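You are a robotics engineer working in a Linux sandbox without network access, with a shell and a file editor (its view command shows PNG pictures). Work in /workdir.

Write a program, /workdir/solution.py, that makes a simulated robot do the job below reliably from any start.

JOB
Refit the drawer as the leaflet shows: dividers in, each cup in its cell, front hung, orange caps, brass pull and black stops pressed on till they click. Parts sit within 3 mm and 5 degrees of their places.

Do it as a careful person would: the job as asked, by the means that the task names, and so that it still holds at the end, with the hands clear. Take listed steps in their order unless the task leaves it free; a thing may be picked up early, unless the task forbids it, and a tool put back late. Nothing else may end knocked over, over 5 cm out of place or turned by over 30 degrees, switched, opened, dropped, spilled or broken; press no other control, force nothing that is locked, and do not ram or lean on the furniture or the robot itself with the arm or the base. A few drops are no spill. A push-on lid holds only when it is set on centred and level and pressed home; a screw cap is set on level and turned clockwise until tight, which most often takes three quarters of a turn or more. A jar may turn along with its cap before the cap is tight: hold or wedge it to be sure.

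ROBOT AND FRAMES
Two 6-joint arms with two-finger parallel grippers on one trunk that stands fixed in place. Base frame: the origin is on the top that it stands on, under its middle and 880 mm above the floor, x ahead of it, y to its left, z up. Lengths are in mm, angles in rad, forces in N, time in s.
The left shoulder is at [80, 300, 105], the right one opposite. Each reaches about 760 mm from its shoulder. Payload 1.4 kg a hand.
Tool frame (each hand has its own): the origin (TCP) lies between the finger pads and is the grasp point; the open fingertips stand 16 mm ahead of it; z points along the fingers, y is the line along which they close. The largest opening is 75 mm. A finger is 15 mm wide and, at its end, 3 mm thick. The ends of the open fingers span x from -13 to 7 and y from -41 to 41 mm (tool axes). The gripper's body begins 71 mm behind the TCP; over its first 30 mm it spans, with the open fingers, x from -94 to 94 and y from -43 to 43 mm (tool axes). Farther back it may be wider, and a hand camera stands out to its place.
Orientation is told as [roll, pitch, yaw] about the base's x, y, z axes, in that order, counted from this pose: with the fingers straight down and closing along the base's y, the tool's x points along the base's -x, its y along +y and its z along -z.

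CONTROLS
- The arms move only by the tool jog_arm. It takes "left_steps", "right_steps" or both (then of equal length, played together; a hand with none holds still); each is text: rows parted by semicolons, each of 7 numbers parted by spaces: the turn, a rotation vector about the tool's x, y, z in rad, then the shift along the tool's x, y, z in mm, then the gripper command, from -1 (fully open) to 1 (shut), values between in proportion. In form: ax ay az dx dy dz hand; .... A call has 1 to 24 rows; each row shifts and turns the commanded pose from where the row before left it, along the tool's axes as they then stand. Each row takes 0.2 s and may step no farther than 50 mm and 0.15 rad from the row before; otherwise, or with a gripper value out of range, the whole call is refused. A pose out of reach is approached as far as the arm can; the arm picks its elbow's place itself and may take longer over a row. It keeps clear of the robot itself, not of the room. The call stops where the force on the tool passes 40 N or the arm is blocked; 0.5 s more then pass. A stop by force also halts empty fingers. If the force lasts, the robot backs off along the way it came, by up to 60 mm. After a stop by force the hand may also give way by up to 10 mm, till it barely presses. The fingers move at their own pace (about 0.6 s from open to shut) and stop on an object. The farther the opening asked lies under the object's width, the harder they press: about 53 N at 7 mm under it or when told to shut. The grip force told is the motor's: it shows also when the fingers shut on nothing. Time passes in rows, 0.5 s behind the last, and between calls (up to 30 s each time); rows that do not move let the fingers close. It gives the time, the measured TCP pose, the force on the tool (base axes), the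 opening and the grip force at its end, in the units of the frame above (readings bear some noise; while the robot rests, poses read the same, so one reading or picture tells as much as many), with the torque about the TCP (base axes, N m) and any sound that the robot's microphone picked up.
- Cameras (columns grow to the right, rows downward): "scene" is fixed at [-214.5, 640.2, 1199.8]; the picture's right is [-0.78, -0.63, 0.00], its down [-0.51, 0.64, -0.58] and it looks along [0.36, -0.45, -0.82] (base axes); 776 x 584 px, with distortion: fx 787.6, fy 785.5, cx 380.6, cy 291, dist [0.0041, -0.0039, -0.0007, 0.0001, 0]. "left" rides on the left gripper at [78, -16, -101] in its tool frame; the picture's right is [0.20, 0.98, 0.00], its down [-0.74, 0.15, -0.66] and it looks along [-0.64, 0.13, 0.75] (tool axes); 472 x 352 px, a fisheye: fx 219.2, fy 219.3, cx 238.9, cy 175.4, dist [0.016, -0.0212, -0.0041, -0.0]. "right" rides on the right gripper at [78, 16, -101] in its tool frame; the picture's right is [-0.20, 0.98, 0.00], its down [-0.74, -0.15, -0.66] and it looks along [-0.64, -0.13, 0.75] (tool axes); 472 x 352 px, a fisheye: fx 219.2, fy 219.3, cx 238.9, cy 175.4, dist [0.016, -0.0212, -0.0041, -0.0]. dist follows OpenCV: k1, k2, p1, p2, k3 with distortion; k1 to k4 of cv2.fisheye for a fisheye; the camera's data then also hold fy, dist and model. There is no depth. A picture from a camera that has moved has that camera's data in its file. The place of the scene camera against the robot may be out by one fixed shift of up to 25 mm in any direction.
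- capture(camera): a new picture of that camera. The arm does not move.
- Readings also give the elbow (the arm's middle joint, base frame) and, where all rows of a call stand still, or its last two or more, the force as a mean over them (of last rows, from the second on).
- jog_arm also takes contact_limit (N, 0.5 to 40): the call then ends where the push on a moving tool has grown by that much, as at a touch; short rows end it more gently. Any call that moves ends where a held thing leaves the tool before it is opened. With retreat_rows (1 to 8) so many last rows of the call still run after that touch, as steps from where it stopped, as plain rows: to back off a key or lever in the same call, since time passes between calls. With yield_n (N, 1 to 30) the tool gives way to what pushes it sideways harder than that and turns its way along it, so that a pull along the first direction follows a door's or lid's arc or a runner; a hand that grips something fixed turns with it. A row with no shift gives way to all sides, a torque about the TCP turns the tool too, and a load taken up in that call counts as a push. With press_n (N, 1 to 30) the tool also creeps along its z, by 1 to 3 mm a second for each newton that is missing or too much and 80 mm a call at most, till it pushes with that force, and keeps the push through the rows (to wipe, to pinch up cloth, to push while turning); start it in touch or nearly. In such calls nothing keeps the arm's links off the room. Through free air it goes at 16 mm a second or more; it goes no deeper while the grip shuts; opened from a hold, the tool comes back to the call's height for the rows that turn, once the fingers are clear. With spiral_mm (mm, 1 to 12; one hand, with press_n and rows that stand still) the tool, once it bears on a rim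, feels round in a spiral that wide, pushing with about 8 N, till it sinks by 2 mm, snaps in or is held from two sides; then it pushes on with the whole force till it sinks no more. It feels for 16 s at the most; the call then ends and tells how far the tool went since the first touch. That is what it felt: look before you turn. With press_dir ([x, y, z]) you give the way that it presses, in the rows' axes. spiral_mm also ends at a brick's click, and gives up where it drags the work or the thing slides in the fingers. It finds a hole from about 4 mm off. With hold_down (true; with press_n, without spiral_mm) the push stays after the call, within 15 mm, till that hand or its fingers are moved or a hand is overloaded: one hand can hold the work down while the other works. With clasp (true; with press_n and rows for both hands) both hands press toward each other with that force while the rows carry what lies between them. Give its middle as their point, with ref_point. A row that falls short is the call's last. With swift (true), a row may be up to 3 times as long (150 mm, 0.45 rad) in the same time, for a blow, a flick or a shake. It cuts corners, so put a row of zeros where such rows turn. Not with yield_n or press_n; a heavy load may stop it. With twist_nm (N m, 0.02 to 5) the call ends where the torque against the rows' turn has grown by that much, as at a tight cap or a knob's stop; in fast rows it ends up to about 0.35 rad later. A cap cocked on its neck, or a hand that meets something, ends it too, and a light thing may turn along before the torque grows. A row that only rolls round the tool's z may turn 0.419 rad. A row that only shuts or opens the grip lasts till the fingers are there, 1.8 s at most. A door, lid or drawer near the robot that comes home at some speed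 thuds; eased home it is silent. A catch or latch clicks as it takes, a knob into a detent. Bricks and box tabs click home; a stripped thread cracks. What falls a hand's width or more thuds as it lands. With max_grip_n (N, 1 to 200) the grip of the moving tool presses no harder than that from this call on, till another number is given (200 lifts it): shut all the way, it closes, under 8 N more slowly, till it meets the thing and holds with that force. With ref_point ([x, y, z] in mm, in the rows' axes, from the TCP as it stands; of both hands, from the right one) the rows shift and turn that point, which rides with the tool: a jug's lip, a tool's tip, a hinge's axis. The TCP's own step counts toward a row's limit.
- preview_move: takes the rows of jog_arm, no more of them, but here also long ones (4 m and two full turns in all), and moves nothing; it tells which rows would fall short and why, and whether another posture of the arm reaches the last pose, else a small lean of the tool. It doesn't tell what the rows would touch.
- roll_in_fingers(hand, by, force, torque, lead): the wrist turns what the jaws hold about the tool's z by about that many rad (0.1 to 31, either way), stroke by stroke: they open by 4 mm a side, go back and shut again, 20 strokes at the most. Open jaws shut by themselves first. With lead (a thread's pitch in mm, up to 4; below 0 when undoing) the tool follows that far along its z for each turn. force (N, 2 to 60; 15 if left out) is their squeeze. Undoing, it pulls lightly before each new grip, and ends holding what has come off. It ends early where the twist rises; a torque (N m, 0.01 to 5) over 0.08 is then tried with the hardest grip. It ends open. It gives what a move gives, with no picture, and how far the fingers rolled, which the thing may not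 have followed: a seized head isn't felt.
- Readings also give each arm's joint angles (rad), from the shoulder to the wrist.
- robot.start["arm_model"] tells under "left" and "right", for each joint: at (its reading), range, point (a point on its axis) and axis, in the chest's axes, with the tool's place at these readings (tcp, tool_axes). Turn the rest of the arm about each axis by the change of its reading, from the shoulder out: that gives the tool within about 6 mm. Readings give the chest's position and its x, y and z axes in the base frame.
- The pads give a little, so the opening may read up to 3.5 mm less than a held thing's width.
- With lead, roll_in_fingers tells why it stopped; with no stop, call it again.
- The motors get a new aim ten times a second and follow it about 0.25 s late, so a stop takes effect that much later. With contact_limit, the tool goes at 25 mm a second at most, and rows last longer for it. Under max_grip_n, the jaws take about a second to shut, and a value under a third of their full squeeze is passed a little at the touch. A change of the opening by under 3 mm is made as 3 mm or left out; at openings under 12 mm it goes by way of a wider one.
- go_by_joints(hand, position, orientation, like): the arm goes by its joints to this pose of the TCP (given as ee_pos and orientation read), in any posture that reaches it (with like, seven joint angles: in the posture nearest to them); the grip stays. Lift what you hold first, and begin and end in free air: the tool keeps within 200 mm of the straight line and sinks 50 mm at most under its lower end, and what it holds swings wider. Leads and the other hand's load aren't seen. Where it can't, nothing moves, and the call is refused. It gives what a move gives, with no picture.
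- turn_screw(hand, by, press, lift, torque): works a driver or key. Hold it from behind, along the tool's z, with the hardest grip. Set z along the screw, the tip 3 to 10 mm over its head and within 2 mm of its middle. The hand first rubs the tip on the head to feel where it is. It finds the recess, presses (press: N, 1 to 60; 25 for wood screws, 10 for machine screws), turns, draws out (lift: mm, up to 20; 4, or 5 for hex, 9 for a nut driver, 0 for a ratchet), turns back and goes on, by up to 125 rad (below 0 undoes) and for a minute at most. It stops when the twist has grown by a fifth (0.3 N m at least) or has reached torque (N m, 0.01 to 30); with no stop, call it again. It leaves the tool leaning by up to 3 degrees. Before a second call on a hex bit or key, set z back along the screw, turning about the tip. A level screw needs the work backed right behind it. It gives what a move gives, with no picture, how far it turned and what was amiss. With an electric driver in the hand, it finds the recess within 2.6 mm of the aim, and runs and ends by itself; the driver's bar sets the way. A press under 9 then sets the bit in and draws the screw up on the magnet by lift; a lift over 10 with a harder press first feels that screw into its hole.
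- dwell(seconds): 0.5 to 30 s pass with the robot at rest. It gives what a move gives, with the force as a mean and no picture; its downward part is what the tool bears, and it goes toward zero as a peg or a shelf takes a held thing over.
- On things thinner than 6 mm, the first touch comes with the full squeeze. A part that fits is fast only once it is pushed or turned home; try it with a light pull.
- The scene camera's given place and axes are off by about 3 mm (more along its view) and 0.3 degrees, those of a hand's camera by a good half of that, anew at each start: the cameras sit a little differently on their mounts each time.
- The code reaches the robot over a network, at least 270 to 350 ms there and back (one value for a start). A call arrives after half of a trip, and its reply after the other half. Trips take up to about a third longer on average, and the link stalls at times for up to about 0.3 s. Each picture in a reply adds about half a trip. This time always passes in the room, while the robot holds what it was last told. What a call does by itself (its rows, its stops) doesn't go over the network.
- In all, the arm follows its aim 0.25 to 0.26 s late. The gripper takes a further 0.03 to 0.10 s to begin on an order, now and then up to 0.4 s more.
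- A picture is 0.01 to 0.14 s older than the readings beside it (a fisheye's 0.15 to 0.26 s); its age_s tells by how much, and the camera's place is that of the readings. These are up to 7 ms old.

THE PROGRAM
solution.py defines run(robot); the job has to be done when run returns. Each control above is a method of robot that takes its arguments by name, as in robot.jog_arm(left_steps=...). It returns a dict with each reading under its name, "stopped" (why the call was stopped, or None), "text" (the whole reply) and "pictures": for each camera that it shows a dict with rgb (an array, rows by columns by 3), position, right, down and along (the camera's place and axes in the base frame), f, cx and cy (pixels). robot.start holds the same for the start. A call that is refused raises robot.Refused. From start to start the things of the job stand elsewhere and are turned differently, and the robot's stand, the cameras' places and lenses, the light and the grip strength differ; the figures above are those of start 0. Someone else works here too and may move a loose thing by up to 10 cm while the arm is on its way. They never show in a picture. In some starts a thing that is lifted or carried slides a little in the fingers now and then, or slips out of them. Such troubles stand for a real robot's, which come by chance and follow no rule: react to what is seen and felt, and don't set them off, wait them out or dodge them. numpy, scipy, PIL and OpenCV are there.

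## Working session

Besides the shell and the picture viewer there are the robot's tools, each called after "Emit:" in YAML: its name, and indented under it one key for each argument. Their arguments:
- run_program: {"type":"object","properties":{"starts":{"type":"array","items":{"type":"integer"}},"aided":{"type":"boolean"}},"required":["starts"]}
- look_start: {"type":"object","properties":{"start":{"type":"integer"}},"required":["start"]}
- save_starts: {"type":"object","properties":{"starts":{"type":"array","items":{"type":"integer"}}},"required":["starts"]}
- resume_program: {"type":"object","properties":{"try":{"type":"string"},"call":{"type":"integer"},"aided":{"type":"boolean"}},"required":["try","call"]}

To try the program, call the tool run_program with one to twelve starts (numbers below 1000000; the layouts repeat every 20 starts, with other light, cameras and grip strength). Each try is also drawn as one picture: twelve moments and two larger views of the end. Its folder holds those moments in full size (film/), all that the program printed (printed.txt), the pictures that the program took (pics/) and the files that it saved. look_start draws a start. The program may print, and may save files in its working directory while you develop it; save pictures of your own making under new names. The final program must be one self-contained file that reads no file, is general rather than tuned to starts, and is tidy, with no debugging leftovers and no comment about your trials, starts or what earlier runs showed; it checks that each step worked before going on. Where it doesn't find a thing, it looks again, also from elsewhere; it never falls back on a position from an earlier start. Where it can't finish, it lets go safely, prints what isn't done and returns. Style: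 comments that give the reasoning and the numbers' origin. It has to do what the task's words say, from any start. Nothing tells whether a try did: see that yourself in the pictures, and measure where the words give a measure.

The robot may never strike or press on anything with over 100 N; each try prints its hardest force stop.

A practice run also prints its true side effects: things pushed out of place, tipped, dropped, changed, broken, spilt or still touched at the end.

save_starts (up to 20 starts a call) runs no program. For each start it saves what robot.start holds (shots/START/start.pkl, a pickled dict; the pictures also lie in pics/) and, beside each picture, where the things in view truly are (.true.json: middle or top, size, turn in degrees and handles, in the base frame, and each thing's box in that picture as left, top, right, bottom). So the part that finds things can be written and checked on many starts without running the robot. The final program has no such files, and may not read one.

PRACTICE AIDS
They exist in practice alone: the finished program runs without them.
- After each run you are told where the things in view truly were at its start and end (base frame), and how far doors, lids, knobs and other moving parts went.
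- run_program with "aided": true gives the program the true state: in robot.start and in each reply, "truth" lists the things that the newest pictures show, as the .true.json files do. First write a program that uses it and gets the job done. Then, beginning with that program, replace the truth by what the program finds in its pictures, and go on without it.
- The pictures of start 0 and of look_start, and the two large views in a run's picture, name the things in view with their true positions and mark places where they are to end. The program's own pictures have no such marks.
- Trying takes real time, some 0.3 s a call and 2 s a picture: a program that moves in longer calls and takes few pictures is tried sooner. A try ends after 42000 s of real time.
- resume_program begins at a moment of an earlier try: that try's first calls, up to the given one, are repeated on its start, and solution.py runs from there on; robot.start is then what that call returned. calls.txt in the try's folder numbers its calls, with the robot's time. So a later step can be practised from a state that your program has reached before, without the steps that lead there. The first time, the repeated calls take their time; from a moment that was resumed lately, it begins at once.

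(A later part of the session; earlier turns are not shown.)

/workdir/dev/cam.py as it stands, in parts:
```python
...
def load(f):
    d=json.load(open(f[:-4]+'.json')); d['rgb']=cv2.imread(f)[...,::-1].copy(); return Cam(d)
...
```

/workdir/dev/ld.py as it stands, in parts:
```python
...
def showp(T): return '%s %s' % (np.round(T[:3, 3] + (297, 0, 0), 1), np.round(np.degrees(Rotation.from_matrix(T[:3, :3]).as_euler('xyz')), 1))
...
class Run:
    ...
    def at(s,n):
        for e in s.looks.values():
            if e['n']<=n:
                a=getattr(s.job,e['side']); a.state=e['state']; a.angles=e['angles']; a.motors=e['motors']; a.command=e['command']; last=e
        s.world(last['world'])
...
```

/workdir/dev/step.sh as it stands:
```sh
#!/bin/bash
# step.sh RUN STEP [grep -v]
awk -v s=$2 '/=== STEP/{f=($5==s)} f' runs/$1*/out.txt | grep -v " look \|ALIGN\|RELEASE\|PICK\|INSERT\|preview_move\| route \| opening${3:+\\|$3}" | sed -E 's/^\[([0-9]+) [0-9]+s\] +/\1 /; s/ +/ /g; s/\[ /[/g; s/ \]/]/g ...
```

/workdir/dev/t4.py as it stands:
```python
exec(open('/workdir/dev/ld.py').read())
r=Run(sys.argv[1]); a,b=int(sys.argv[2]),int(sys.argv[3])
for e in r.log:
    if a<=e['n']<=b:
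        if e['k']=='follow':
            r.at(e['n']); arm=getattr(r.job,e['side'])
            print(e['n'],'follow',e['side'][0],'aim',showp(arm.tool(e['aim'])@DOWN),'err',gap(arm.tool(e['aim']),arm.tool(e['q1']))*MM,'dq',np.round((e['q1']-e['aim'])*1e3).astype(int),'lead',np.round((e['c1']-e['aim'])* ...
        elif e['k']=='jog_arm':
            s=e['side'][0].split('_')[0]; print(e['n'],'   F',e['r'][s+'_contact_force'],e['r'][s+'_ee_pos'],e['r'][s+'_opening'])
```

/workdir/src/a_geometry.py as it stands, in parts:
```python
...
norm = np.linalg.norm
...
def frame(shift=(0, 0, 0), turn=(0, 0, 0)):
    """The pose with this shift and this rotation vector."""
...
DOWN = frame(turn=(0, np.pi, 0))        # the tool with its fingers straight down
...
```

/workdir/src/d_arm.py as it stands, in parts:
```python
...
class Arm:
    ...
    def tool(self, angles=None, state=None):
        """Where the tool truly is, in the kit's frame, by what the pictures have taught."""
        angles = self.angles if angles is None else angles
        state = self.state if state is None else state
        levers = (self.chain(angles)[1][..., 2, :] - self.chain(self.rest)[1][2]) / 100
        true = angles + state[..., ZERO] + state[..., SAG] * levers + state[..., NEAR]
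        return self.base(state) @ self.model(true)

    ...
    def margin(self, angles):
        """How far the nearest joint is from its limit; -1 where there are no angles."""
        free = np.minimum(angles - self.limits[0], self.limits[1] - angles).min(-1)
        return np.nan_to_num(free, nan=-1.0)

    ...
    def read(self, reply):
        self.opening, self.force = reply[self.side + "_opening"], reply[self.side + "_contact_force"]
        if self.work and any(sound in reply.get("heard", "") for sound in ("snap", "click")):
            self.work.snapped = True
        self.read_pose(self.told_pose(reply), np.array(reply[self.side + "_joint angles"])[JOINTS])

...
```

```bash
cd /workdir && cat > dev/t10.py <<'E'
exec(open('/workdir/dev/ld.py').read())
r=Run(sys.argv[1]); a,b=int(sys.argv[2]),int(sys.argv[3]); last=None
for e in r.log:
    if a<=e['n']<=b:
        if e['k']=='follow' and not e['free']:
            r.at(e['n']); arm=getattr(r.job,e['side']); T=arm.tool(e['q1'])
            s=showp(T@frame((0,0,16))@DOWN)
            print(e['n'],'tip',s,last)
        elif e['k'] in('jog_arm','capture'):
            T=[(t['centre'],t['tilt']) for t in e['r'].get('truth') or [] if ('cap' in t['name'] or 'stop' in t['name']) and t['centre'][2]>80]
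            s=e['side'][0].split('_')[0] if e['side'] else None
            last=(T,s and e['r'][s+'_contact_force'],s and e['r'][s+'_opening'])
E
python3 dev/t10.py 025_start62 566 672 | awk 'NR%3==1 || NR>55' | cut -c1-150
```

```text
566 tip [ 210.7 -126.3  106. ] [-0.1 -5.7 59.9] ([([210.0, -126.0, 99.0], 2)], [0.7, 1.6, 3.7], 0.0)
569 tip [ 209.9 -127.1  104.6] [-0.  -5.4 59.9] ([([210.0, -126.0, 98.0], 6)], [1.2, 0.4, 15.9], 0.0)
572 tip [ 209.9 -127.   103.4] [ 0.  -5.2 59.9] ([([210.0, -126.0, 98.0], 6)], [-0.5, -1.4, 23.1], 0.0)
575 tip [ 208.6 -127.8  100.1] [ 0.1 -4.6 60. ] ([([210.0, -126.0, 98.0], 6)], [-0.2, 0.3, 30.9], 0.0)
578 tip [ 208.4 -128.1   99.5] [ 0.2 -4.5 60. ] ([([210.0, -126.0, 98.0], 6)], [-1.3, -0.9, 36.7], 0.0)
593 tip [ 208.8 -126.7  105. ] [-0.  -5.3 30. ] ([([210.0, -126.0, 98.0], 5)], [-0.1, 0.1, 13.4], 0.0)
596 tip [ 208.7 -127.   104.4] [-0.1 -5.1 30. ] ([([210.0, -126.0, 98.0], 6)], [0.4, -0.6, 17.8], 0.0)
599 tip [ 208.8 -127.2  102.1] [-0.2 -4.9 30. ] ([([210.0, -126.0, 98.0], 6)], [-1.2, -2.3, 23.6], 0.0)
602 tip [ 207.7 -128.5   99.6] [-0.5 -4.3 30.1] ([([210.0, -126.0, 98.0], 6)], [-1.8, -1.3, 35.6], 0.0)
617 tip [ 210.3 -126.5  105.8] [-0.1 -5.9 89.9] ([([210.0, -126.0, 99.0], 6)], [1.3, 1.1, 7.6], 0.0)
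620 tip [ 210.2 -126.5  104.2] [-0.2 -5.8 90. ] ([([210.0, -126.0, 98.0], 7)], [0.9, -0.2, 17.7], 0.0)
623 tip [ 210.1 -126.7  102.1] [ 0.3 -5.2 90. ] ([([210.0, -126.0, 98.0], 6)], [-1.4, -1.0, 22.4], 0.0)
626 tip [ 209.2 -127.5  100.1] [ 0.6 -4.8 90. ] ([([210.0, -126.0, 98.0], 6)], [0.3, -0.6, 30.3], 0.0)
641 tip [ 211.  -126.1  106.8] [ 0.2 -6.1  0.1] ([([210.0, -126.0, 99.0], 1)], [1.6, 2.3, 2.7], 0.0)
644 tip [ 210.2 -126.6  105.1] [-0.1 -5.7 -0.1] ([([210.0, -126.0, 98.0], 7)], [1.2, 0.8, 16.8], 0.0)
647 tip [ 210.  -126.8  103.2] [-0.5 -5.4 -0.1] ([([210.0, -126.0, 98.0], 6)], [1.2, -0.6, 22.0], 0.0)
650 tip [ 209.5 -127.6  100.9] [-0.8 -5.1 -0. ] ([([210.0, -126.0, 98.0], 6)], [-0.2, 0.9, 27.7], 0.0)
653 tip [ 209.2 -127.5  100.4] [-0.9 -5.1  0.1] ([([210.0, -126.0, 98.0], 6)], [0.0, 0.1, 39.1], 0.0)
668 tip [ 210.2 -126.   105.6] [-0.  -0.3  0. ] ([([210.0, -126.0, 98.0], 1)], [1.4, 0.5, 14.9], 0.0)
669 tip [ 210.1 -126.1  105.4] [-0.1 -0.3  0. ] ([([210.0, -126.0, 98.0], 1)], [1.6, 0.1, 17.1], 0.0)
670 tip [ 209.9 -126.3  105.2] [-0.1 -0.2  0. ] ([([210.0, -126.0, 98.0], 1)], [1.3, 0.1, 19.4], 0.0)
671 tip [ 210.  -126.5  105.2] [-0.2 -0.3  0. ] ([([210.0, -126.0, 98.0], 2)], [-0.5, -1.4, 19.2], 0.0)
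672 tip [ 210.4 -126.3  104.1] [-0.3 -0.1  0. ] ([([210.0, -126.0, 97.0], 1)], [-0.7, -0.7, 22.0], 0.0)
```

```bash
cd /workdir && cat > dev/t11.py <<'E'
exec(open('/workdir/dev/ld.py').read())
import glob,re
for d in sorted(glob.glob('runs/%s*'%sys.argv[1])):
    r=Run(d[5:]); txt=open(d+'/out.txt').read()
    out=[]
    for m in re.finditer(r'\[(\d+) \d+s\] +PRESS (.*)',txt):
        n0=int(m[1]); fs=[]
        for e in r.log:
            if e['n']>n0 and e['k']=='follow':
                if not e['free']: fs.append(e)
                elif fs: break
        if not fs: continue
        r.at(fs[0]['n']); arm=getattr(r.job,fs[0]['side']); T=arm.tool(fs[0]['aim']); tip=(T@frame((0,0,16)))[:3,3]+(297,0,0)
        js=[e for e in r.log if e['k']=='jog_arm' and fs[0]['n']<=e['n']<=fs[-1]['n']+1]
        tl=[min(e['r']['truth'],key=lambda t:norm(np.array(t['centre'][:2])-tip[:2]))['tilt'] for e in js]
        sn=any('snap' in e['r'].get('heard','') or 'click' in e['r'].get('heard','') for e in js)
        F=max(e['r'][fs[0]['side']+'_contact_force'][2] for e in js)
        out.append('%s%s lean %.0f tilt %d F %.0f %s m%.2f'%(m[2].split()[1][0],fs[0]['side'][0],np.degrees(np.arccos(-T[2,2])),max(tl),F,'snap' if sn else 'NO',arm.margin(fs[0]['aim'])))
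    print(d[-2:],' | '.join(out))
E
python3 dev/t11.py 025
```

```text
62 cr lean 6 tilt 6 F 37 NO m0.30 | cr lean 6 tilt 6 F 37 NO m0.29 | cr lean 6 tilt 7 F 37 NO m0.28 | cr lean 6 tilt 7 F 39 NO m0.27 | cr lean 0 tilt 2 F 22 snap m0.22 | cl lean 6 tilt 5 F 18 snap m0.28 | pr lean 11 tilt 1 F 17 snap m0.32 | sr lean 11 tilt 7 F 30 snap m0.31
63 cr lean nan tilt 1 F 13 snap m0.25 | cl lean 0 tilt 0 F 14 snap m0.23 | pr lean 6 tilt 2 F 22 snap m0.25 | sr lean 11 tilt 8 F 34 snap m0.37 | sl lean 11 tilt 6 F 16 snap m0.34
64 
65 cr lean nan tilt 3 F 22 snap m0.29 | cl lean 0 tilt 1 F 25 snap m0.30 | pl lean 0 tilt 1 F 24 snap m0.24 | sr lean 0 tilt 5 F 20 snap m0.22 | sl lean 0 tilt 1 F 12 snap m0.25
66 cr lean 6 tilt 6 F 34 snap m0.30 | cl lean 0 tilt 1 F 20 snap m0.24 | pl lean 11 tilt 1 F 23 snap m0.35 | sr lean 11 tilt 7 F 19 snap m0.32 | sl lean 11 tilt 6 F 16 snap m0.35
67 cr lean 0 tilt 1 F 20 snap m0.24 | cl lean 0 tilt 2 F 28 snap m0.22 | pr lean 11 tilt 0 F 18 snap m0.34
68 cl lean 0 tilt 0 F 20 snap m0.22 | pr lean 11 tilt 2 F 23 snap m0.35 | sr lean 11 tilt 7 F 26 snap m0.35
69 
70 
71 cr lean 6 tilt 6 F 30 snap m0.30 | cl lean 6 tilt 6 F 38 NO m0.28 | cl lean 6 tilt 6 F 35 snap m0.28 | pr lean 11 tilt 0 F 14 snap m0.33 | sr lean 11 tilt 6 F 14 snap m0.32 | sl lean 11 tilt 7 F 23 snap m0.29
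72 cr lean 0 tilt 0 F 15 snap m0.26 | cl lean 0 tilt 1 F 14 snap m0.23 | pr lean 6 tilt 0 F 18 snap m0.27 | sr lean 11 tilt 8 F 31 snap m0.40 | sl lean 11 tilt 7 F 23 snap m0.35
73 cr lean 6 tilt 6 F 39 NO m0.30 | cr lean 6 tilt 7 F 36 snap m0.29 | cl lean 6 tilt 7 F 37 NO m0.30 | cl lean 6 tilt 6 F 36 snap m0.30 | pl lean 11 tilt 1 F 22 snap m0.33 | sr lean 11 tilt 5 F 21 snap m0.31 | sl lean 11 tilt 7 F 19 snap m0.32/workdir/dev/t11.py:18: RuntimeWarning: invalid value encountered in arccos
  out.append('%s%s lean %.0f tilt %d F %.0f %s m%.2f'%(m[2].split()[1][0],fs[0]['side'][0],np.degrees(np.arccos(-T[2,2])),max(tl),F,'snap' if sn else 'NO',arm.margin(fs[0]['aim'])))
```

```bash
cd /workdir && W=260 bash dev/step.sh 025_start72 14 | head -24; W=260 bash dev/step.sh 025_start63 14 | head -8; W=260 bash dev/step.sh 025_start65 14 | head -10
```

```text
777 === STEP 14 real 3053
780 grip right pick [182.6 -293.5 38.6] [0.3 -8.6 89.9] w 40.4 place [169.2 -1.3 120.9] [0. -8.6 90.] final
784 <jog_arm> None right hand out of reach, approached as far as the arm can: row 1 (row 1: the arm would meet the robot's body; short by 9.0 mm and 0.052 rad)
784 SETBACK the right arm stopped: no reach
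789 grip right pick [187.6 -293.5 38.6] [0.3 -8.6 89.9] w 40.4 place [169.2 -1.3 120.9] [0. -8.6 90.] final
794 search 1 fit 0.4 moved [-0.0 0.3 -0.4] at [182.5 -291.8 21.3] [-0.1 0.1 -0.2]
795 <jog_arm> None right hand out of reach, approached as far as the arm can: row 2 (row 2: the arm would meet the robot's body; short by 4.0 mm and 0.0 rad)
795 SETBACK the right arm stopped: no reach
800 grip right pick [182.5 -291.8 38.3] [0.1 0.1 89.8] w 40.4 place [169.2 -0. 121.] [0. -0. 90.] final
804 <jog_arm> None right hand out of reach, approached as far as the arm can: row 1 (row 1: the arm would meet the robot's body; short by 8.0 mm and 0.052 rad)
804 SETBACK the right arm stopped: no reach
809 grip right pick [192.5 -293.2 38.2] [0.1 -8.5 89.8] w 40.4 place [169.2 -1.3 120.9] [0. -8.6 90.] final
814 search 1 fit 0.4 moved [0.2 0.6 -0.4] at [182.8 -291.1 20.9] [0.2 0. 0.1]
815 <jog_arm> None right hand out of reach, approached as far as the arm can: row 9 (row 9: the arm would meet the robot's body; short by 4.0 mm and 0.0 rad)
815 SETBACK the right arm stopped: no reach
820 grip right pick [187.8 -291.2 37.9] [0. -0.2 90.1] w 40.4 place [169.2 -0. 121.] [0. -0. 90.] final
825 search 1 fit 0.3 moved [0.2 -0.3 -0.9] at [183. -291.5 19.9] [0.1 -0.5 0.1]
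832 m 1 fit 0.3 moved [0.6 1.3 1.0] at [169.2 1.8 138.3] [0.6 -0.2 -0.7]
832 search 1 fit 0.3 moved [0.0 -0.7 0.3] at [169.2 1. 138.6] [1.6 -0.2 -0.7]
832 search 1 fit 0.3 moved [0.0 0.0 -0.0] at [169.3 1.1 138.6] [1.7 -0.1 -0.7]
840 m 2 fit 0.4 moved [-0.3 -0.3 2.5] at [169.1 0. 122.8] [-0.6 0. 0.2]
843 m 2 fit 0.4 moved [-0.1 -0.4 0.1] at [168.2 -0.7 117.9] [-0.6 -0. -0.2]
844 r push 0 xyz [0.4 -0. 0.3] z 106.2 Fz 1
846 m 2 fit 0.4 moved [-0.3 -0.1 0.1] at [169.4 -0.1 106.2] [-0.4 0. 0.]
712 === STEP 14 real 2890
715 grip right pick [182.5 -293. 38.5] [-0.2 -8.5 90.] w 40.4 place [169.2 -1.3 120.9] [0. -8.6 90.] final
720 search 1 fit 0.5 moved [0.3 0.5 -0.3] at [183. -291.2 21.3] [0. -0.2 -0.2]
721 <jog_arm> None right hand out of reach, approached as far as the arm can: row 2 (row 2: the arm would meet the robot's body; short by 6.0 mm and 0.017 rad)
721 SETBACK the right arm stopped: no reach
726 grip right pick [187.9 -292.5 38.2] [-0.2 -8.6 89.9] w 40.4 place [169.2 -1.3 120.9] [0. -8.6 90.] final
731 search 1 fit 0.5 moved [0.0 -0.1 0.1] at [183. -291.3 21.5] [0.3 -0.2 -0.]
738 m 1 fit 0.5 moved [0.5 0.7 0.9] at [169.6 0.6 137.] [-0.2 0.2 -0.1]
716 === STEP 14 real 3192
719 grip right pick [182.6 -292.1 39.4] [0.1 -8.4 89.8] w 40.4 place [169.2 -1.3 120.9] [0. -8.6 90.] final
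724 search 1 fit 0.3 moved [0.0 0.2 -0.3] at [182.6 -290.5 22.1] [-0.5 -0.3 -0.6]
725 <jog_arm> None right hand out of reach, approached as far as the arm can: row 3 (row 3: the arm would meet the robot's body; short by 5.0 mm and 0.017 rad)
725 SETBACK the right arm stopped: no reach
730 grip right pick [182.5 -290.3 39.1] [-0.3 0.5 89.4] w 40.4 place [169.2 -0. 121.] [0. -0. 90.] final
734 <jog_arm> None right hand out of reach, approached as far as the arm can: row 2 (row 2: the arm would meet the robot's body; short by 5.0 mm and 0.017 rad)
734 SETBACK the right arm stopped: no reach
739 grip right pick [187.5 -291.7 39.] [-0.3 -8.1 89.5] w 40.4 place [169.2 -1.3 120.9] [0. -8.6 90.] final
744 search 1 fit 0.4 moved [0.0 -0.2 -0.2] at [182.7 -290.7 21.8] [-0.7 -0. -0.4]
```

```bash
cd /workdir && for s in 63 68 72; do echo == $s; grep -B14 -A3 "CHECK NOT" runs/025_start$s/out.txt | grep -v " route \| opening\|RELEASE\|preview" | sed -E 's/^\[([0-9]+) [0-9]+s\] +/\1 /; s/ +/ /g; s/err \[[^]]*\] //' | cut -c1-150; done
```

```text
== 63
428 follow r push 1.5 xyz [-1.8 -1.1 -2.5 -7.8 9.3 0.4] z 43.6 Fz -0
429 follow r push 1.5 xyz [-1.3 -1.1 0.5 -7.3 7.5 0.1] z 30.6 Fz 6
429 SINK True offset [-1.75 -1.51 0.61] [1.03 0.65 0.58 0.2 ]
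433 look r [0.6] 1 innov [-0.18 -0.04 0.47 -1.19 0.02 -0.02]
434 look l [0.47] 1 innov [ 0.55 -0.75 0.53 -2.4 -3.02 -2.8 ]
434 search yellow cup 2 fit 0.62 moved [-1.26 0.14 0.76 2.73 44.79 -3.85] at [294. -61.4 31.4] [-0.3 3. -0.2]
437 look r [0.52] 1 innov [ 0.77 0.25 -0.25 1.75 -4.66 -2.23]
437 search yellow cup 3 fit 0.61 moved [ 0.44 0.4 -0.21 11.03 -8.15 0.59] at [294.4 -61. 31.2] [ 0.4 2.5 -0.2]
440 look l [0.46] 1 innov [ 0.14 0.78 0.5 1.86 1.65 -0. ]
440 search yellow cup 4 fit 0.60 moved [-0.04 0.27 0.07 5.51 -1.16 0.2 ] at [294.4 -60.7 31.2] [ 0.7 2.5 -0.1]
440 CHECK NOT
445 grip right yellow cup pick [293.9 -61.4 87.9] [ 0.7 -14.7 -0.3] w 52 place [294. -60. 86.6] [ 0. -17.2 0. ] final
== 68
380 follow r push 1.5 xyz [ -2. -0.7 -4.1 -16.8 9. 1.2] z 42.2 Fz 0
381 follow r push 1.5 xyz [-0.7 0. 0.9 -5.7 3. -0.1] z 30.9 Fz 2
381 SINK True offset [-0.84 -0.31 0.87] [1.1 0.81 0.92 0.63]
385 look r [0.57] 1 innov [ 0.31 -0.45 0.5 -0.7 0.03 -0.76]
386 look l [0.47] 1 innov [-0.63 -0.2 -0.47 0.42 0.93 -3.28]
386 search red cup 2 fit 0.54 moved [ -1.27 -1.64 0.37 -18.4 46.89 -13.19] at [294.9 58.1 31.2] [-1.4 2.9 -0.8]
389 look r [0.53] 1 innov [0.04 0.97 0.01 0.32 0.07 0.5 ]
389 search red cup 3 fit 0.53 moved [-0.3 0.17 0.05 4.52 5.28 -4.23] at [294.6 58.2 31.3] [-1.1 3.2 -1. ]
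392 look l [0.4] 1 innov [-1.38 -0.24 0.09 -1.72 0.28 2.47]
392 search red cup 4 fit 0.50 moved [ 0.34 -0.23 -0.27 -3.87 -3.92 -7.81] at [294.9 58. 31. ] [-1.4 2.9 -1.5]
392 CHECK NOT
397 grip left red cup pick [294.9 59.3 87.6] [ -1.4 -14.3 -1.1] w 52 place [294. 60. 86.6] [ 0. -17.2 0. ] final
== 72
81 follow l push 1.5 xyz [-0.1 0.4 0.3 0.3 -3.1 -0.8] z 33.2 Fz 0
82 follow l push 1.5 xyz [-0.1 0.2 0.1 -1.5 -3.7 -1.1] z 30.1 Fz 1
82 SINK True offset [-0.03 0.18 0.12] [-0.13 -0.1 0.33 0.36]
86 look l [0.56] 1 innov [-0.03 0.33 0.62 1.34 0.18 -0.6 ]
87 look r [0.36] 1 innov [-0.56 -0.22 -0.6 -3.56 2.28 4.2 ]
87 search long divider 2 fit 0.43 moved [ -0.78 -0.24 -1.05 -21.68 17.36 -3.7 ] at [330.2 -0.1 29.1] [ -0.8 -1.3 -90.3]
90 look l [0.54] 1 innov [-0.16 -1.51 0.77 -3.93 -2.1 -1.95]
90 search long divider 3 fit 0.42 moved [ 0.25 -0.11 -0.41 0.3 -3.71 1.02] at [330.4 -0.2 28.7] [ -0.6 -1.3 -90.2]
93 look r [0.33] 1 innov [ 0.47 -1.98 -1.09 0.37 -6.23 0.69]
93 search long divider 4 fit 0.42 moved [ 0.32 0.09 -0.41 9.2 -7.1 0.51] at [330.8 -0.1 28.3] [ -0.2 -0.8 -90.2]
93 CHECK NOT
100 grip right long divider pick [330.8 0.3 55.2] [ 0.2 -9.5 89.8] w 6 place [331. 0. 57.] [ 0. -10.3 90. ] final
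--
535 follow r push 1.5 xyz [-0.4 -0.8 -2.7 -6.3 2.4 -1.5] z 44.1 Fz 1
536 follow r push 1.5 xyz [-0.1 -0.8 1. -2.2 -0.3 -1.3] z 31.3 Fz 3
536 SINK True offset [-0.09 -0.96 1.35] [1.39 1.28 1.41 1.3 ]
540 look r [0.38] 1 innov [-0.06 -0.36 0.11 -0.82 -0.36 -0.41]
541 look l [0.48] 1 innov [-0.74 0.12 -0.26 -0.15 2.19 -1.57]
541 search white cup 2 fit 0.44 moved [-1.17 -0.01 0.08 10.02 32.48 8.93] at [227.2 -1. 31.4] [0.5 1.8 0.4]
544 look r [0.36] 1 innov [ 1.49 -0.1 0.32 0.21 2.94 -4.19]
544 search white cup 3 fit 0.46 moved [ -0.72 -0.36 0.55 -10.57 7.4 -16.95] at [226.5 -1.3 32. ] [-0.1 2.3 -0.5]
547 look l [0.51] 1 innov [ 0.24 -0.64 0.09 -1.92 -2. -0.8 ]
547 search white cup 4 fit 0.47 moved [ 0.06 -0.1 0.01 -1.89 -3.03 -1.07] at [226.6 -1.4 32. ] [-0.3 2.1 -0.6]
547 CHECK NOT
552 grip right white cup pick [225.7 -1.2 88.6] [ -0.3 -15.1 -0.5] w 52 place [225.5 0. 86.6] [ 0. -17.2 0. ] final
```

```bash
cd /workdir && python3 - <<'E'
import pickle,glob
for s,n,w in ((63,440,'yellow'),(68,392,'red'),(72,547,'white'),(72,93,'long')):
    d=pickle.load(open('runs/025_start%d/log.pkl'%s,'rb'))
    for e in d['log']:
        if e['k']=='capture' and e['n']==n:
            for t in e['r']['truth']: 
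                if w in t['name']: print(s,e['n'],t)
print('final')
for f in sorted(glob.glob('runs/025*/log.pkl')):
    d=pickle.load(open(f,'rb')); last={}
    for e in d['log']:
        if e['k']=='capture':
            for t in e['r']['truth']:
                if 'cup' in t['name']: last[t['name'].split()[0]]=(*[int(v) for v in t['centre']],t['tilt'],int(t['yaw']))
    print(f[14:16],sorted(last.items()))
E
```

```text
63 440 {'name': 'yellow insert cup', 'centre': [297.0, -62.0, 56.0], 'size': [52.0, 60.0, 52.0], 'yaw': -90.0, 'tilt': 0, 'foot_top_z': [30.0, 82.0]}
68 392 {'name': 'red insert cup', 'centre': [297.0, 59.0, 56.0], 'size': [52.0, 60.0, 52.0], 'yaw': -90.0, 'tilt': 0, 'foot_top_z': [30.0, 82.0]}
72 547 {'name': 'white insert cup', 'centre': [228.0, -2.0, 56.0], 'size': [52.0, 60.0, 52.0], 'yaw': -90.0, 'tilt': 0, 'foot_top_z': [30.0, 82.0]}
72 93 {'name': 'long divider', 'centre': [331.0, 0.0, 48.0], 'size': [306.0, 6.0, 36.0], 'yaw': -90.0, 'tilt': 0, 'foot_top_z': [30.0, 66.0]}
72 93 {'name': 'long divider', 'centre': [330.0, 371.0, 34.0], 'size': [306.0, 6.0, 36.0], 'yaw': 0.0, 'tilt': 0, 'foot_top_z': [16.0, 52.0]}
final
62 [('blue', (364, -1, 56, 0, -91)), ('red', (295, 59, 56, 0, -90)), ('white', (228, -1, 56, 0, -90)), ('yellow', (297, -61, 56, 0, -90))]
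63 [('blue', (364, -2, 56, 0, -90)), ('red', (296, 59, 56, 0, -90)), ('white', (229, -2, 56, 0, -90)), ('yellow', (297, -62, 56, 0, -90))]
64 [('blue', (364, -1, 56, 0, -90)), ('red', (296, 59, 56, 0, -90)), ('white', (228, -2, 56, 0, -90)), ('yellow', (296, -61, 56, 0, -90))]
65 [('blue', (364, -1, 56, 0, -90)), ('red', (296, 58, 56, 0, -90)), ('white', (228, -2, 56, 0, -90)), ('yellow', (296, -61, 56, 0, -90))]
66 [('blue', (365, -1, 56, 0, -90)), ('red', (299, 61, 56, 0, -90)), ('white', (229, -1, 56, 0, -90)), ('yellow', (296, -61, 56, 0, -90))]
67 [('blue', (365, -1, 56, 0, -91)), ('red', (297, 59, 56, 0, -89)), ('white', (229, -1, 56, 0, -89)), ('yellow', (296, -62, 56, 0, -90))]
68 [('blue', (364, -2, 56, 0, -90)), ('red', (296, 60, 56, 0, -91)), ('white', (228, -1, 56, 0, -89)), ('yellow', (296, -62, 56, 0, -90))]
69 [('blue', (365, -1, 56, 0, -91)), ('red', (297, 59, 56, 0, -89)), ('white', (229, -1, 56, 0, -90)), ('yellow', (297, -61, 56, 0, -90))]
70 [('blue', (364, -1, 56, 0, -90)), ('red', (296, 60, 56, 0, -90)), ('white', (230, -1, 56, 0, -90)), ('yellow', (296, -60, 56, 0, -90))]
71 [('blue', (366, 0, 56, 0, -90)), ('red', (297, 59, 56, 0, -90)), ('white', (228, -1, 56, 0, -90)), ('yellow', (296, -62, 56, 0, -90))]
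72 [('blue', (364, -1, 56, 0, -90)), ('red', (296, 58, 56, 0, -90)), ('white', (228, -2, 56, 0, -90)), ('yellow', (296, -61, 56, 0, -90))]
73 [('blue', (366, 0, 56, 0, -90)), ('red', (298, 58, 56, 0, -90)), ('white', (228, -2, 56, 0, -90)), ('yellow', (296, -61, 56, 0, -90))]
```

```bash
cd /workdir && for s in 63 72; do for k in 7 9; do W=170 bash dev/step.sh 025_start$s $k | tail -n 14; done; done;  python3 dev/t4.py 025_start63 424 432
```

```text
314 === STEP 7 real 1654
319 grip right blue cup pick [310.2 -226.9 72.2] [0.4 -25.8 -0.5] w 52 place [361.2 0. 86.] [0. -25.8 0.] final
324 search blue cup 1 fit 0.5 moved [0.2 -0.0 0.1] at [314.8 -226.7 16.3] [0.3 -0.5 -0.1]
331 m blue cup 1 fit 0.5 moved [-0.0 -0.2 0.3] at [365.2 0.3 113.9] [0.2 1.5 -0.2]
339 m blue cup 2 fit 0.4 moved [-0.0 0.2 -0.2] at [365.4 1.7 90.] [-0.1 0.5 0.2]
342 m blue cup 2 fit 0.4 moved [-0.1 -0.1 0.0] at [366.6 -0.4 92.5] [-0.1 -0.3 -0.2]
343 r push 0 xyz [0.5 0.5 -0.] z 77.8 Fz 1
345 m blue cup 2 fit 0.4 moved [0.1 0.1 -0.0] at [366.2 0.5 77.7] [0. -0.1 0.1]
346 r push 1.5 xyz [-1.2 -1.8 -3.2] z 60.5 Fz 1
347 r push 1.5 xyz [-1.3 -2.1 -3.5] z 43.5 Fz 2
348 r push 1.5 xyz [-0.9 -1.9 1.1] z 31.0 Fz 5
348 SINK True offset [-1.0 -2.1 1.0] [1.3 1.0 1.0 0.7]
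353 search blue cup 2 fit 0.5 moved [-1.0 1.2 -0.4] at [363.4 -1. 30.6] [0.4 -0.2 0.8]
353 CHECK yes
440 CHECK NOT
445 grip right yellow cup pick [293.9 -61.4 87.9] [0.7 -14.7 -0.3] w 52 place [294. -60. 86.6] [0. -17.2 0.] final
450 search yellow cup 1 fit 0.5 moved [0.6 -0.0 -0.3] at [295. -60.8 30.9] [0.5 2.1 0.1]
457 m yellow cup 1 fit 0.5 moved [0.7 -0.0 1.6] at [296.9 -60. 111.3] [-0.1 -0.7 -0.4]
465 m yellow cup 2 fit 0.4 moved [0.2 0.2 -0.6] at [297.2 -58.2 92.4] [0.5 0.1 0.1]
468 m yellow cup 2 fit 0.5 moved [0.3 0.0 0.2] at [297.1 -59.8 93.1] [0.2 -0.2 0.3]
469 r push 0 xyz [0.5 0.3 0.8] z 78.6 Fz 2
471 m yellow cup 2 fit 0.5 moved [-1.6 -0.3 -0.3] at [296. -59.6 78.3] [0.2 1. 0.1]
472 r push 1.5 xyz [-1.3 -0.6 -2.6] z 62.3 Fz 1
473 r push 1.5 xyz [-1.3 -1.2 -1.6] z 47.0 Fz -0
474 r push 1.5 xyz [-0.9 -1.1 -1.5] z 31.8 Fz 4
474 SINK True offset [-1.2 -1.3 1.7] [2.0 1.8 1.7 1.5]
479 search yellow cup 2 fit 0.6 moved [0.7 0.4 -1.5] at [296.5 -60.9 30.2] [0.3 0.2 0.6]
479 CHECK yes
389 search blue cup 1 fit 0.4 moved [-1.2 0.0 0.2] at [313.7 -226.5 16.9] [0. 0.1 0.4]
396 m blue cup 1 fit 0.4 moved [0.1 0.9 -1.2] at [365.8 1.9 113.6] [0.6 0.7 -0.6]
404 m blue cup 2 fit 0.4 moved [-0.1 0.1 0.0] at [365.3 0.7 93.9] [0.4 0. -0.1]
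405 r push 0 xyz [1.4 0.2 -0.4] z 77.4 Fz 1
407 m blue cup 2 fit 0.5 moved [-0.3 0.1 0.1] at [366.1 0.3 77.4] [0.3 0.1 -0.]
408 r push 1.5 xyz [-1.9 -1.4 1.9] z 65.4 Fz 3
409 r push 1.5 xyz [-0.3 -0.4 10.4] z 62.1 Fz 11
409 STIR
411 r push 2 xyz [-1.6 -0.4 -4.2] z 55.4 Fz -3
412 r push 1.5 xyz [-1.6 -0.7 -1.9] z 39.8 Fz 1
413 r push 1.5 xyz [-0.6 -0.8 -0.5] z 29.5 Fz 3
413 SINK True offset [-0.6 -0.9 -0.5] [-0.4 -0.5 -0.5 -0.7]
418 search blue cup 2 fit 0.4 moved [-0.6 -0.5 1.3] at [364.1 -1.5 30.8] [-0.5 -0.1 -0.1]
418 CHECK yes
463 === STEP 9 real 2151
468 grip right yellow cup pick [402.1 -243.8 72.5] [-0.1 -25.4 -0.2] w 52 place [292.7 -60. 86.] [0. -25.8 0.] final
473 search yellow cup 1 fit 0.3 moved [-0.1 -0.1 -0.0] at [406. -244.1 16.4] [-0.1 0.3 -0.4]
480 m yellow cup 1 fit 0.4 moved [-1.8 0.2 2.2] at [293.9 -59.2 113.8] [-0.1 1.1 -0.5]
488 m yellow cup 2 fit 0.4 moved [1.4 -0.2 -1.3] at [299.4 -59.8 91.] [-0. 0.2 0.3]
491 m yellow cup 2 fit 0.4 moved [0.1 -0.4 -0.2] at [297.2 -59.4 92.2] [0.2 0.1 0.1]
492 r push 0 xyz [0.1 0.3 0.9] z 78.8 Fz 1
494 m yellow cup 2 fit 0.4 moved [-0.3 0.2 0.1] at [297. -60.2 79.1] [-0.4 -0. 0.]
495 r push 1.5 xyz [-1.8 -1.2 -1.6] z 63.6 Fz 1
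496 r push 1.5 xyz [-1.7 -1.3 -1.3] z 48.9 Fz 0
497 r push 1.5 xyz [-1.7 -1.7 -3.6] z 31.6 Fz 0
497 SINK True offset [-2.3 -2.4 1.6] [2.3 1.6 1.6 0.9]
502 search yellow cup 2 fit 0.5 moved [0.2 0.9 -0.4] at [294.9 -61.5 31.2] [-0.8 0.3 0.1]
502 CHECK yes
424    F [0.6, 1.7, 0.1] [292.8, -57.4, 137.8] 51.6
424 follow r aim [294.  -60.1 133.2] [ -0.4 -25.9  -0.1] err [ 0.79 -0.68  1.25  1.19 -6.28 -1.73] dq [-1 -4  1 -2  4 -1] lead [ -8 -24  10 -12  16 -10] q [0.88 0.05 1.73 1.04 1.89 0.84] er 163
427    F [0.8, -0.3, 0.8] [288.0, -56.0, 118.7] 51.6
427 follow r aim [294.  -60.  120.2] [ -0.6 -26.3  -0.1] err [ -2.27  -1.07  -4.99 -10.81  14.26  -6.23] dq [ 2  9  7  5 -2  9] lead [ 9 23 16 -6 12 15] q [0.88 0.05 1.78 0.99 1.9  0.84] er 164
428    F [2.2, 2.3, -0.1] [289.1, -56.9, 103.4] 51.6
428 follow r aim [294.  -60.  101.9] [ -0.6 -26.3  -0.1] err [-1.77 -1.08 -2.52 -7.76  9.31  0.37] dq [ 1  4  3  5 -2  1] lead [  0 -19  16  -6  12 -10] q [0.88 0.06 1.85 0.91 1.9  0.84] er 165
429    F [-1.3, -1.0, 6.2] [289.3, -56.7, 89.9] 51.6
429 follow r aim [294.  -60.   85.9] [ -0.6 -26.3  -0.1] err [-1.34 -1.1   0.52 -7.33  7.52  0.06] dq [ 0  3 -7 15 -1  1] lead [ 0 23 16 -6 12  3] q [0.88 0.07 1.9  0.85 1.9  0.84] er 165
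430    F [0.0, -0.4, 0.5] [289.4, -56.3, 90.6] 51.6
431    F [0.7, 0.2, 0.9] [289.4, -56.2, 90.7] 60.8
432    F [-2.6, -2.1, -2.6] [290.3, -58.5, 162.2] 60.8
432 follow r aim [292.9 -60.9 160.5] [ -1.1 -25.9   0.1] err [-0.23 -0.62 -1.89 -7.53  5.4  -1.01] dq [0 5 0 4 1 1] lead [ -8  18 -21  14   3 -10] q [0.88 0.07 1.6  1.16 1.9  0.84] er 159
```

```bash
cd /workdir && cp -r src src_bak5 && python3 - <<'E'
import pickle,glob,collections
c=collections.Counter()
for f in sorted(glob.glob('runs/02[345]*/log.pkl')):
    for e in pickle.load(open(f,'rb'))['log']:
        if 'r' in e and e['k']!='start' and e['r'].get('heard'): c[e['k'],e['r']['heard']]+=1
print(c)
E
grep -h "left the\|slip\|fell\|drop" runs/02*/out.txt | cut -c1-250 | head; cat dev/t6.py
```

```text
Counter({('jog_arm', 'snap'): 63, ('jog_arm', 'pop'): 2})
[532 1095s]     <jog_arm> stopped in row 4 (right hand): the held thing left the tool; the commanded pose is now the measured one stopped in row 4 (right hand): the held thing left the tool; the commanded pose is now the measured one
[532 1095s] SETBACK the right arm stopped: stopped in row 4 (right hand): the held thing left the tool; the commanded pose is now the measured one
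[397 766s]     <jog_arm> stopped in row 10 (right hand): the held thing left the tool; the commanded pose is now the measured one stopped in row 10 (right hand): the held thing left the tool; the commanded pose is now the measured one
[397 766s] SETBACK the right arm stopped: stopped in row 10 (right hand): the held thing left the tool; the commanded pose is now the measured one
exec(open('/workdir/dev/ld.py').read())
for name in sys.argv[1:]:
    r=Run(name); job=r.job; views=[r.view(n) for n in list(r.looks)[:14]]
    for a in job.arms: a.hand.pose=frame((0,0,5000)); a.forearm.pose=frame((0,0,5000))
    T=truth(r.dir); out=[]
    for nm in ('front','brass pull'):
      p=next(p for p in job.parts if p.name==nm); P=[t for n,t in T if n==nm][0]
      near=[v for v in views if v.detail(carry(P,p.patches)).mean()>.15]
      for flip in (0,np.pi):
        p.pose=P@upright(0,0,0,flip); job.measure(p,near,resting_doubt(p,4)); f=job.measure(p,near,resting_doubt(p,1))
        sights = [(view, view.visible_edges([p], job.screens(view.arm, p))) for view in near]
        _,_,m,t=register(sights,p.pose[:3,3],resting_doubt(p,1))
        e=np.concatenate([e for _,e in sights]); ac=np.abs(unit(e[:, 1] - e[:, 0]) @ p.pose[:3, p.size.argmax()]) < 0.9
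        out.append('%.2f (%.0f/%.0f; %.0f/%.0f)'%(f,m.sum(),t.sum(),m[ac].sum(),t[ac].sum()))
    print(name[-2:],' | '.join(out))
```

```bash
cd /workdir && grep -l "left the tool" runs/0*/out.txt runs/0*/printed.txt 2>/dev/null; for f in $(grep -l "left the tool" runs/02*/out.txt); do echo $f; grep -B7 -A22 "<jog_arm>.*left the tool" $f | grep -v " look \| route " | sed -E 's/^\[([0-9]+) [0-9]+s\] +/\1 /; s/ +/ /g; s/err \[[^]]*\] //' | cut -c1-150; done
```

```text
runs/020_start48/out.txt
runs/025_start69/out.txt
runs/020_start48/printed.txt
runs/025_start69/printed.txt
runs/020_start48/out.txt
528 INSERT
529 <preview_move> None right hand would fall short: row 11, 16, 17 (row 11: joint 4 at its end (1 is at the shoulder); short by 28.0 mm and 0.087 rad
529 SETBACK the right arm finds no clear way
530 grip right front pick [ 300.1 -362.2 141.7] [ 0.4 -0.1 83.2] w 18 place [176. -0.8 106.7] [ 0. 0.1 90. ] final
530 INSERT
532 <jog_arm> stopped in row 4 (right hand): the held thing left the tool; the commanded pose is now the measured one stopped in row 4 (right hand): t
532 SETBACK the right arm stopped: stopped in row 4 (right hand): the held thing left the tool; the commanded pose is now the measured one
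535 FIND front
544 DETECT front None
553 DETECT front None
553 SETBACK the front cannot be found
555 FIND front
555 Traceback (most recent call last):
 File "solution.py", line 1710, in run
runs/025_start69/out.txt
388 grip right yellow cup pick [ 401.9 -244.3 73.1] [ 0. -25.8 -0.5] w 52 place [292.7 -60. 86. ] [ 0. -25.8 0. ] final
388 PICK yellow cup
389 opening r 72 -> 71.7
393 search yellow cup 1 fit 0.42 moved [-0.76 0.38 -0.09 0.11 -0.01 7.85] at [ 405.5 -243.9 17. ] [ 0. -0. 0.]
396 opening r 0 -> 51.7
397 <jog_arm> stopped in row 10 (right hand): the held thing left the tool; the commanded pose is now the measured one stopped in row 10 (right hand):
397 SETBACK the right arm stopped: stopped in row 10 (right hand): the held thing left the tool; the commanded pose is now the measured one
398 opening r 46.1 -> 45.9
401 FIND yellow cup
412 DETECT yellow cup [ 401.6 -243.9 17.2] [ 0.6 0.1 -0.3]
413 grip right yellow cup pick [ 398.7 -244.4 73.7] [ 0.6 -17.1 -0.5] w 52 place [294. -60. 86.6] [ 0. -17.2 0. ] final
413 PICK yellow cup
414 opening r 72 -> 72.1
418 search yellow cup 1 fit 0.49 moved [-0.09 -0.2 -0.18 -3.26 -4.17 -7.85] at [ 401.5 -244.1 17. ] [ 0.4 -0.2 -0.7]
421 opening r 0 -> 51.7
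422 INSERT
```

```bash
cd /workdir && tail -c 1500 runs/020_start48/printed.txt; ls runs/020_start48/film; grep -n "=== STEP 11" -A40 runs/020_start48/out.txt | cut -c1-170 | head -50
```

```text
Trying again, since the right arm finds no clear way.
Trying again, since the right arm stopped: stopped in row 4 (right hand): the held thing left the tool; the commanded pose is now the measured one.
Trying again, since the front cannot be found.
step 11 AttributeError: 'float' object has no attribute 'astype'
00_0s.png
01_35s.png
02_70s.png
03_124s.png
04_182s.png
05_259s.png
06_364s.png
07_504s.png
08_698s.png
09_821s.png
10_962s.png
11_1135s.png
493:[493 1001s] === STEP 11 real 1924
494-[494 1001s] route l to [291.7 298.7 158.1] [-0.  -5.8 -0. ] ok
495-[496 1005s] route r to [ 297.  -299.3  156.6] [ 0.1 -5.6  0.2] ok
496-[498 1008s] grip right front pick [ 339.  -409.6   96.5] [-0.4 -8.3 -0.2] w 18 place [ 301.  -367.5   94. ] [  0.   -8.6 -96.8] RELAY
497-[498 1008s] PICK front
498-[499 1028s]  opening r 38 -> 37.6
499-[500 1028s]  route r to [ 339.  -409.6  139.5] [-0.4 -8.3 -0.2] ok
500-[503 1033s]  look r [0.29, 0.28, 0.28] 7 innov [-0.97  0.13  0.72 -1.35 -5.19  1.58]
501-[503 1033s]  search front 1 fit 0.46 moved [ 2.93 -0.45 -0.06  1.1  -0.25  4.27] at [ 341.5 -410.5   18.4] [ 0.3  0.3 90. ]
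502-[506 1041s]  opening r 0 -> 17.8
503-[507 1044s] SET_DOWN
504-[508 1044s]  route r to [ 301.  -367.2  141.8] [ -0.   -9.1 -96.8] ok
505-[511 1051s]  look r [0.39] 1 innov [-0.04 -0.1  -0.53  4.58  5.77 -3.52]
506-[511 1051s]  measure front 1 fit 0.40 moved [  0.72  -1.62  -0.86 -16.52  -6.42   2.96] at [ 301.  -368.2   33.8] [-0.7 -0.2 -6.9]
507-[511 1051s]  search front 1 fit 0.41 moved [-0.11 -1.24 -0.18 -2.99 -0.74  0.88] at [ 300.9 -369.4   33.6] [-0.9 -0.2 -6.9]
508-[511 1051s]  search front 1 fit 0.42 moved [ -0.18  -2.83   0.68 -19.52   2.67   5.53] at [ 300.9 -371.    34.5] [-1.8 -0.2 -6.6]
509-[512 1056s]  follow r push 0 err [  3  -3 -22  22   1   1] xyz [ 0.6  0.4  6.1 -1.6 -2.5  1.8] z 17.2 Fz 5
510-[512 1056s]  RELEASE
511-[514 1059s]   opening r 27 -> 26.8
512-[516 1062s]  look r [0.35] 1 innov [ 0.37  0.26  0.01 -0.91 -0.55 -1.05]
513-[516 1062s]  search front 1 fit 0.37 moved [-0.49  0.51  0.45 -0.56  1.02 -2.67] at [ 301.3 -366.7   16.4] [-0.   0.1 -6.8]
514-[517 1062s] route r to [ 296.  -299.1  157.5] [ 0.3 -5.6  0.1] ok
515-[519 1068s] grip right front pick [ 301.4 -366.7   94.4] [ 0.1  0.  83.2] w 18 place [176.   0. 107.] [ 0. -0. 90.] final
516-[519 1068s] PICK front
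517-[520 1070s]  opening r 38 -> 37.8
518-[521 1070s]  route r to [ 301.4 -366.7  137.4] [ 0.1  0.  83.2] ok
519-[524 1078s]  look r [0.37] 1 innov [ 0.99  0.3  -0.45  1.56  1.84  2.84]
520-[524 1078s]  search front 1 fit 0.47 moved [ 0.28  5.41  0.1   4.07  2.64 -0.  ] at [ 301.6 -361.3   16.5] [ 0.2  0.2 -6.8]
521-[527 1086s]  opening r 0 -> 17.8
522-[528 1088s] INSERT
523-[529 1088s]     <preview_move> None right hand would fall short: row 11, 16, 17 (row 11: joint 4 at its end (1 is at the shoulder); short by 28.0 mm and 0.087 rad; an
524-[529 1088s]  route r to [154.   -0.8 137.9] [-0.   0.1 90. ] NONE
525-[529 1088s] SETBACK the right arm finds no clear way
526-[530 1088s] grip right front pick [ 300.1 -362.2  141.7] [ 0.4 -0.1 83.2] w 18 place [176.   -0.8 106.7] [ 0.   0.1 90. ] final
527-[530 1088s] INSERT
528-[531 1088s]  route r to [154.   -0.8 137.9] [-0.   0.1 90. ] ok
529-[532 1095s]     <jog_arm> stopped in row 4 (right hand): the held thing left the tool; the commanded pose is now the measured one stopped in row 4 (right hand): the h
530-[532 1095s] SETBACK the right arm stopped: stopped in row 4 (right hand): the held thing left the tool; the commanded pose is now the measured one
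531-[533 1095s] route r to [ 295.9 -298.6  157.1] [ 0.4 -5.5  0.2] ok
532-[535 1101s] FIND front
533-[536 1101s]  route r to [ 329.2 -309.9  161.7] [-0.  -6.6  9.4] ok
```

View /workdir/runs/020_start48/film/11_1135s.png

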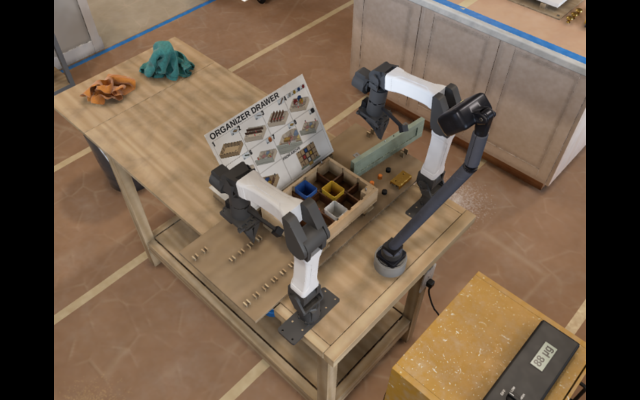

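```bash
cd /workdir && python3 - <<'E'
import pickle
d=pickle.load(open('runs/020_start48/log.pkl','rb'))
for e in d['log']:
    if 526<=e['n']<=540 and 'r' in e:
        r=e['r']; print(e['n'],e['k'],r.get('clock'),r.get('right_ee_pos'),r.get('right_opening'),r.get('right_grip_force'),r.get('heard'),[ (t['centre'],t['tilt'],t['yaw']) for t in r.get('truth') or [] if 'front' in t['name']])
E
```

```text
526 jog_arm 1083.9 [301.0, -362.4, 94.5] 37.8 0.0 None []
527 jog_arm 1085.5 [301.4, -362.3, 94.7] 17.8 51.6 None []
528 jog_arm 1088.4 [300.4, -362.5, 142.5] 17.8 51.2 None []
529 preview_move None None None None None []
530 preview_move None None None None None []
531 preview_move None None None None None []
532 jog_arm 1095.1 [340.9, -364.0, 193.0] 0.0 39.5 None []
533 preview_move None None None None None []
534 go_by_joints 1096.5 [340.7, -364.5, 193.2] 0.0 39.1 None []
535 jog_arm 1100.7 [298.4, -298.7, 160.8] 0.0 39.4 None []
536 preview_move None None None None None []
537 jog_arm 1103.7 [333.0, -313.2, 162.5] 0.0 39.3 None []
538 capture None None None None None []
539 preview_move None None None None None []
540 jog_arm 1108.3 [365.3, -395.1, 157.6] 0.0 39.6 None []
```

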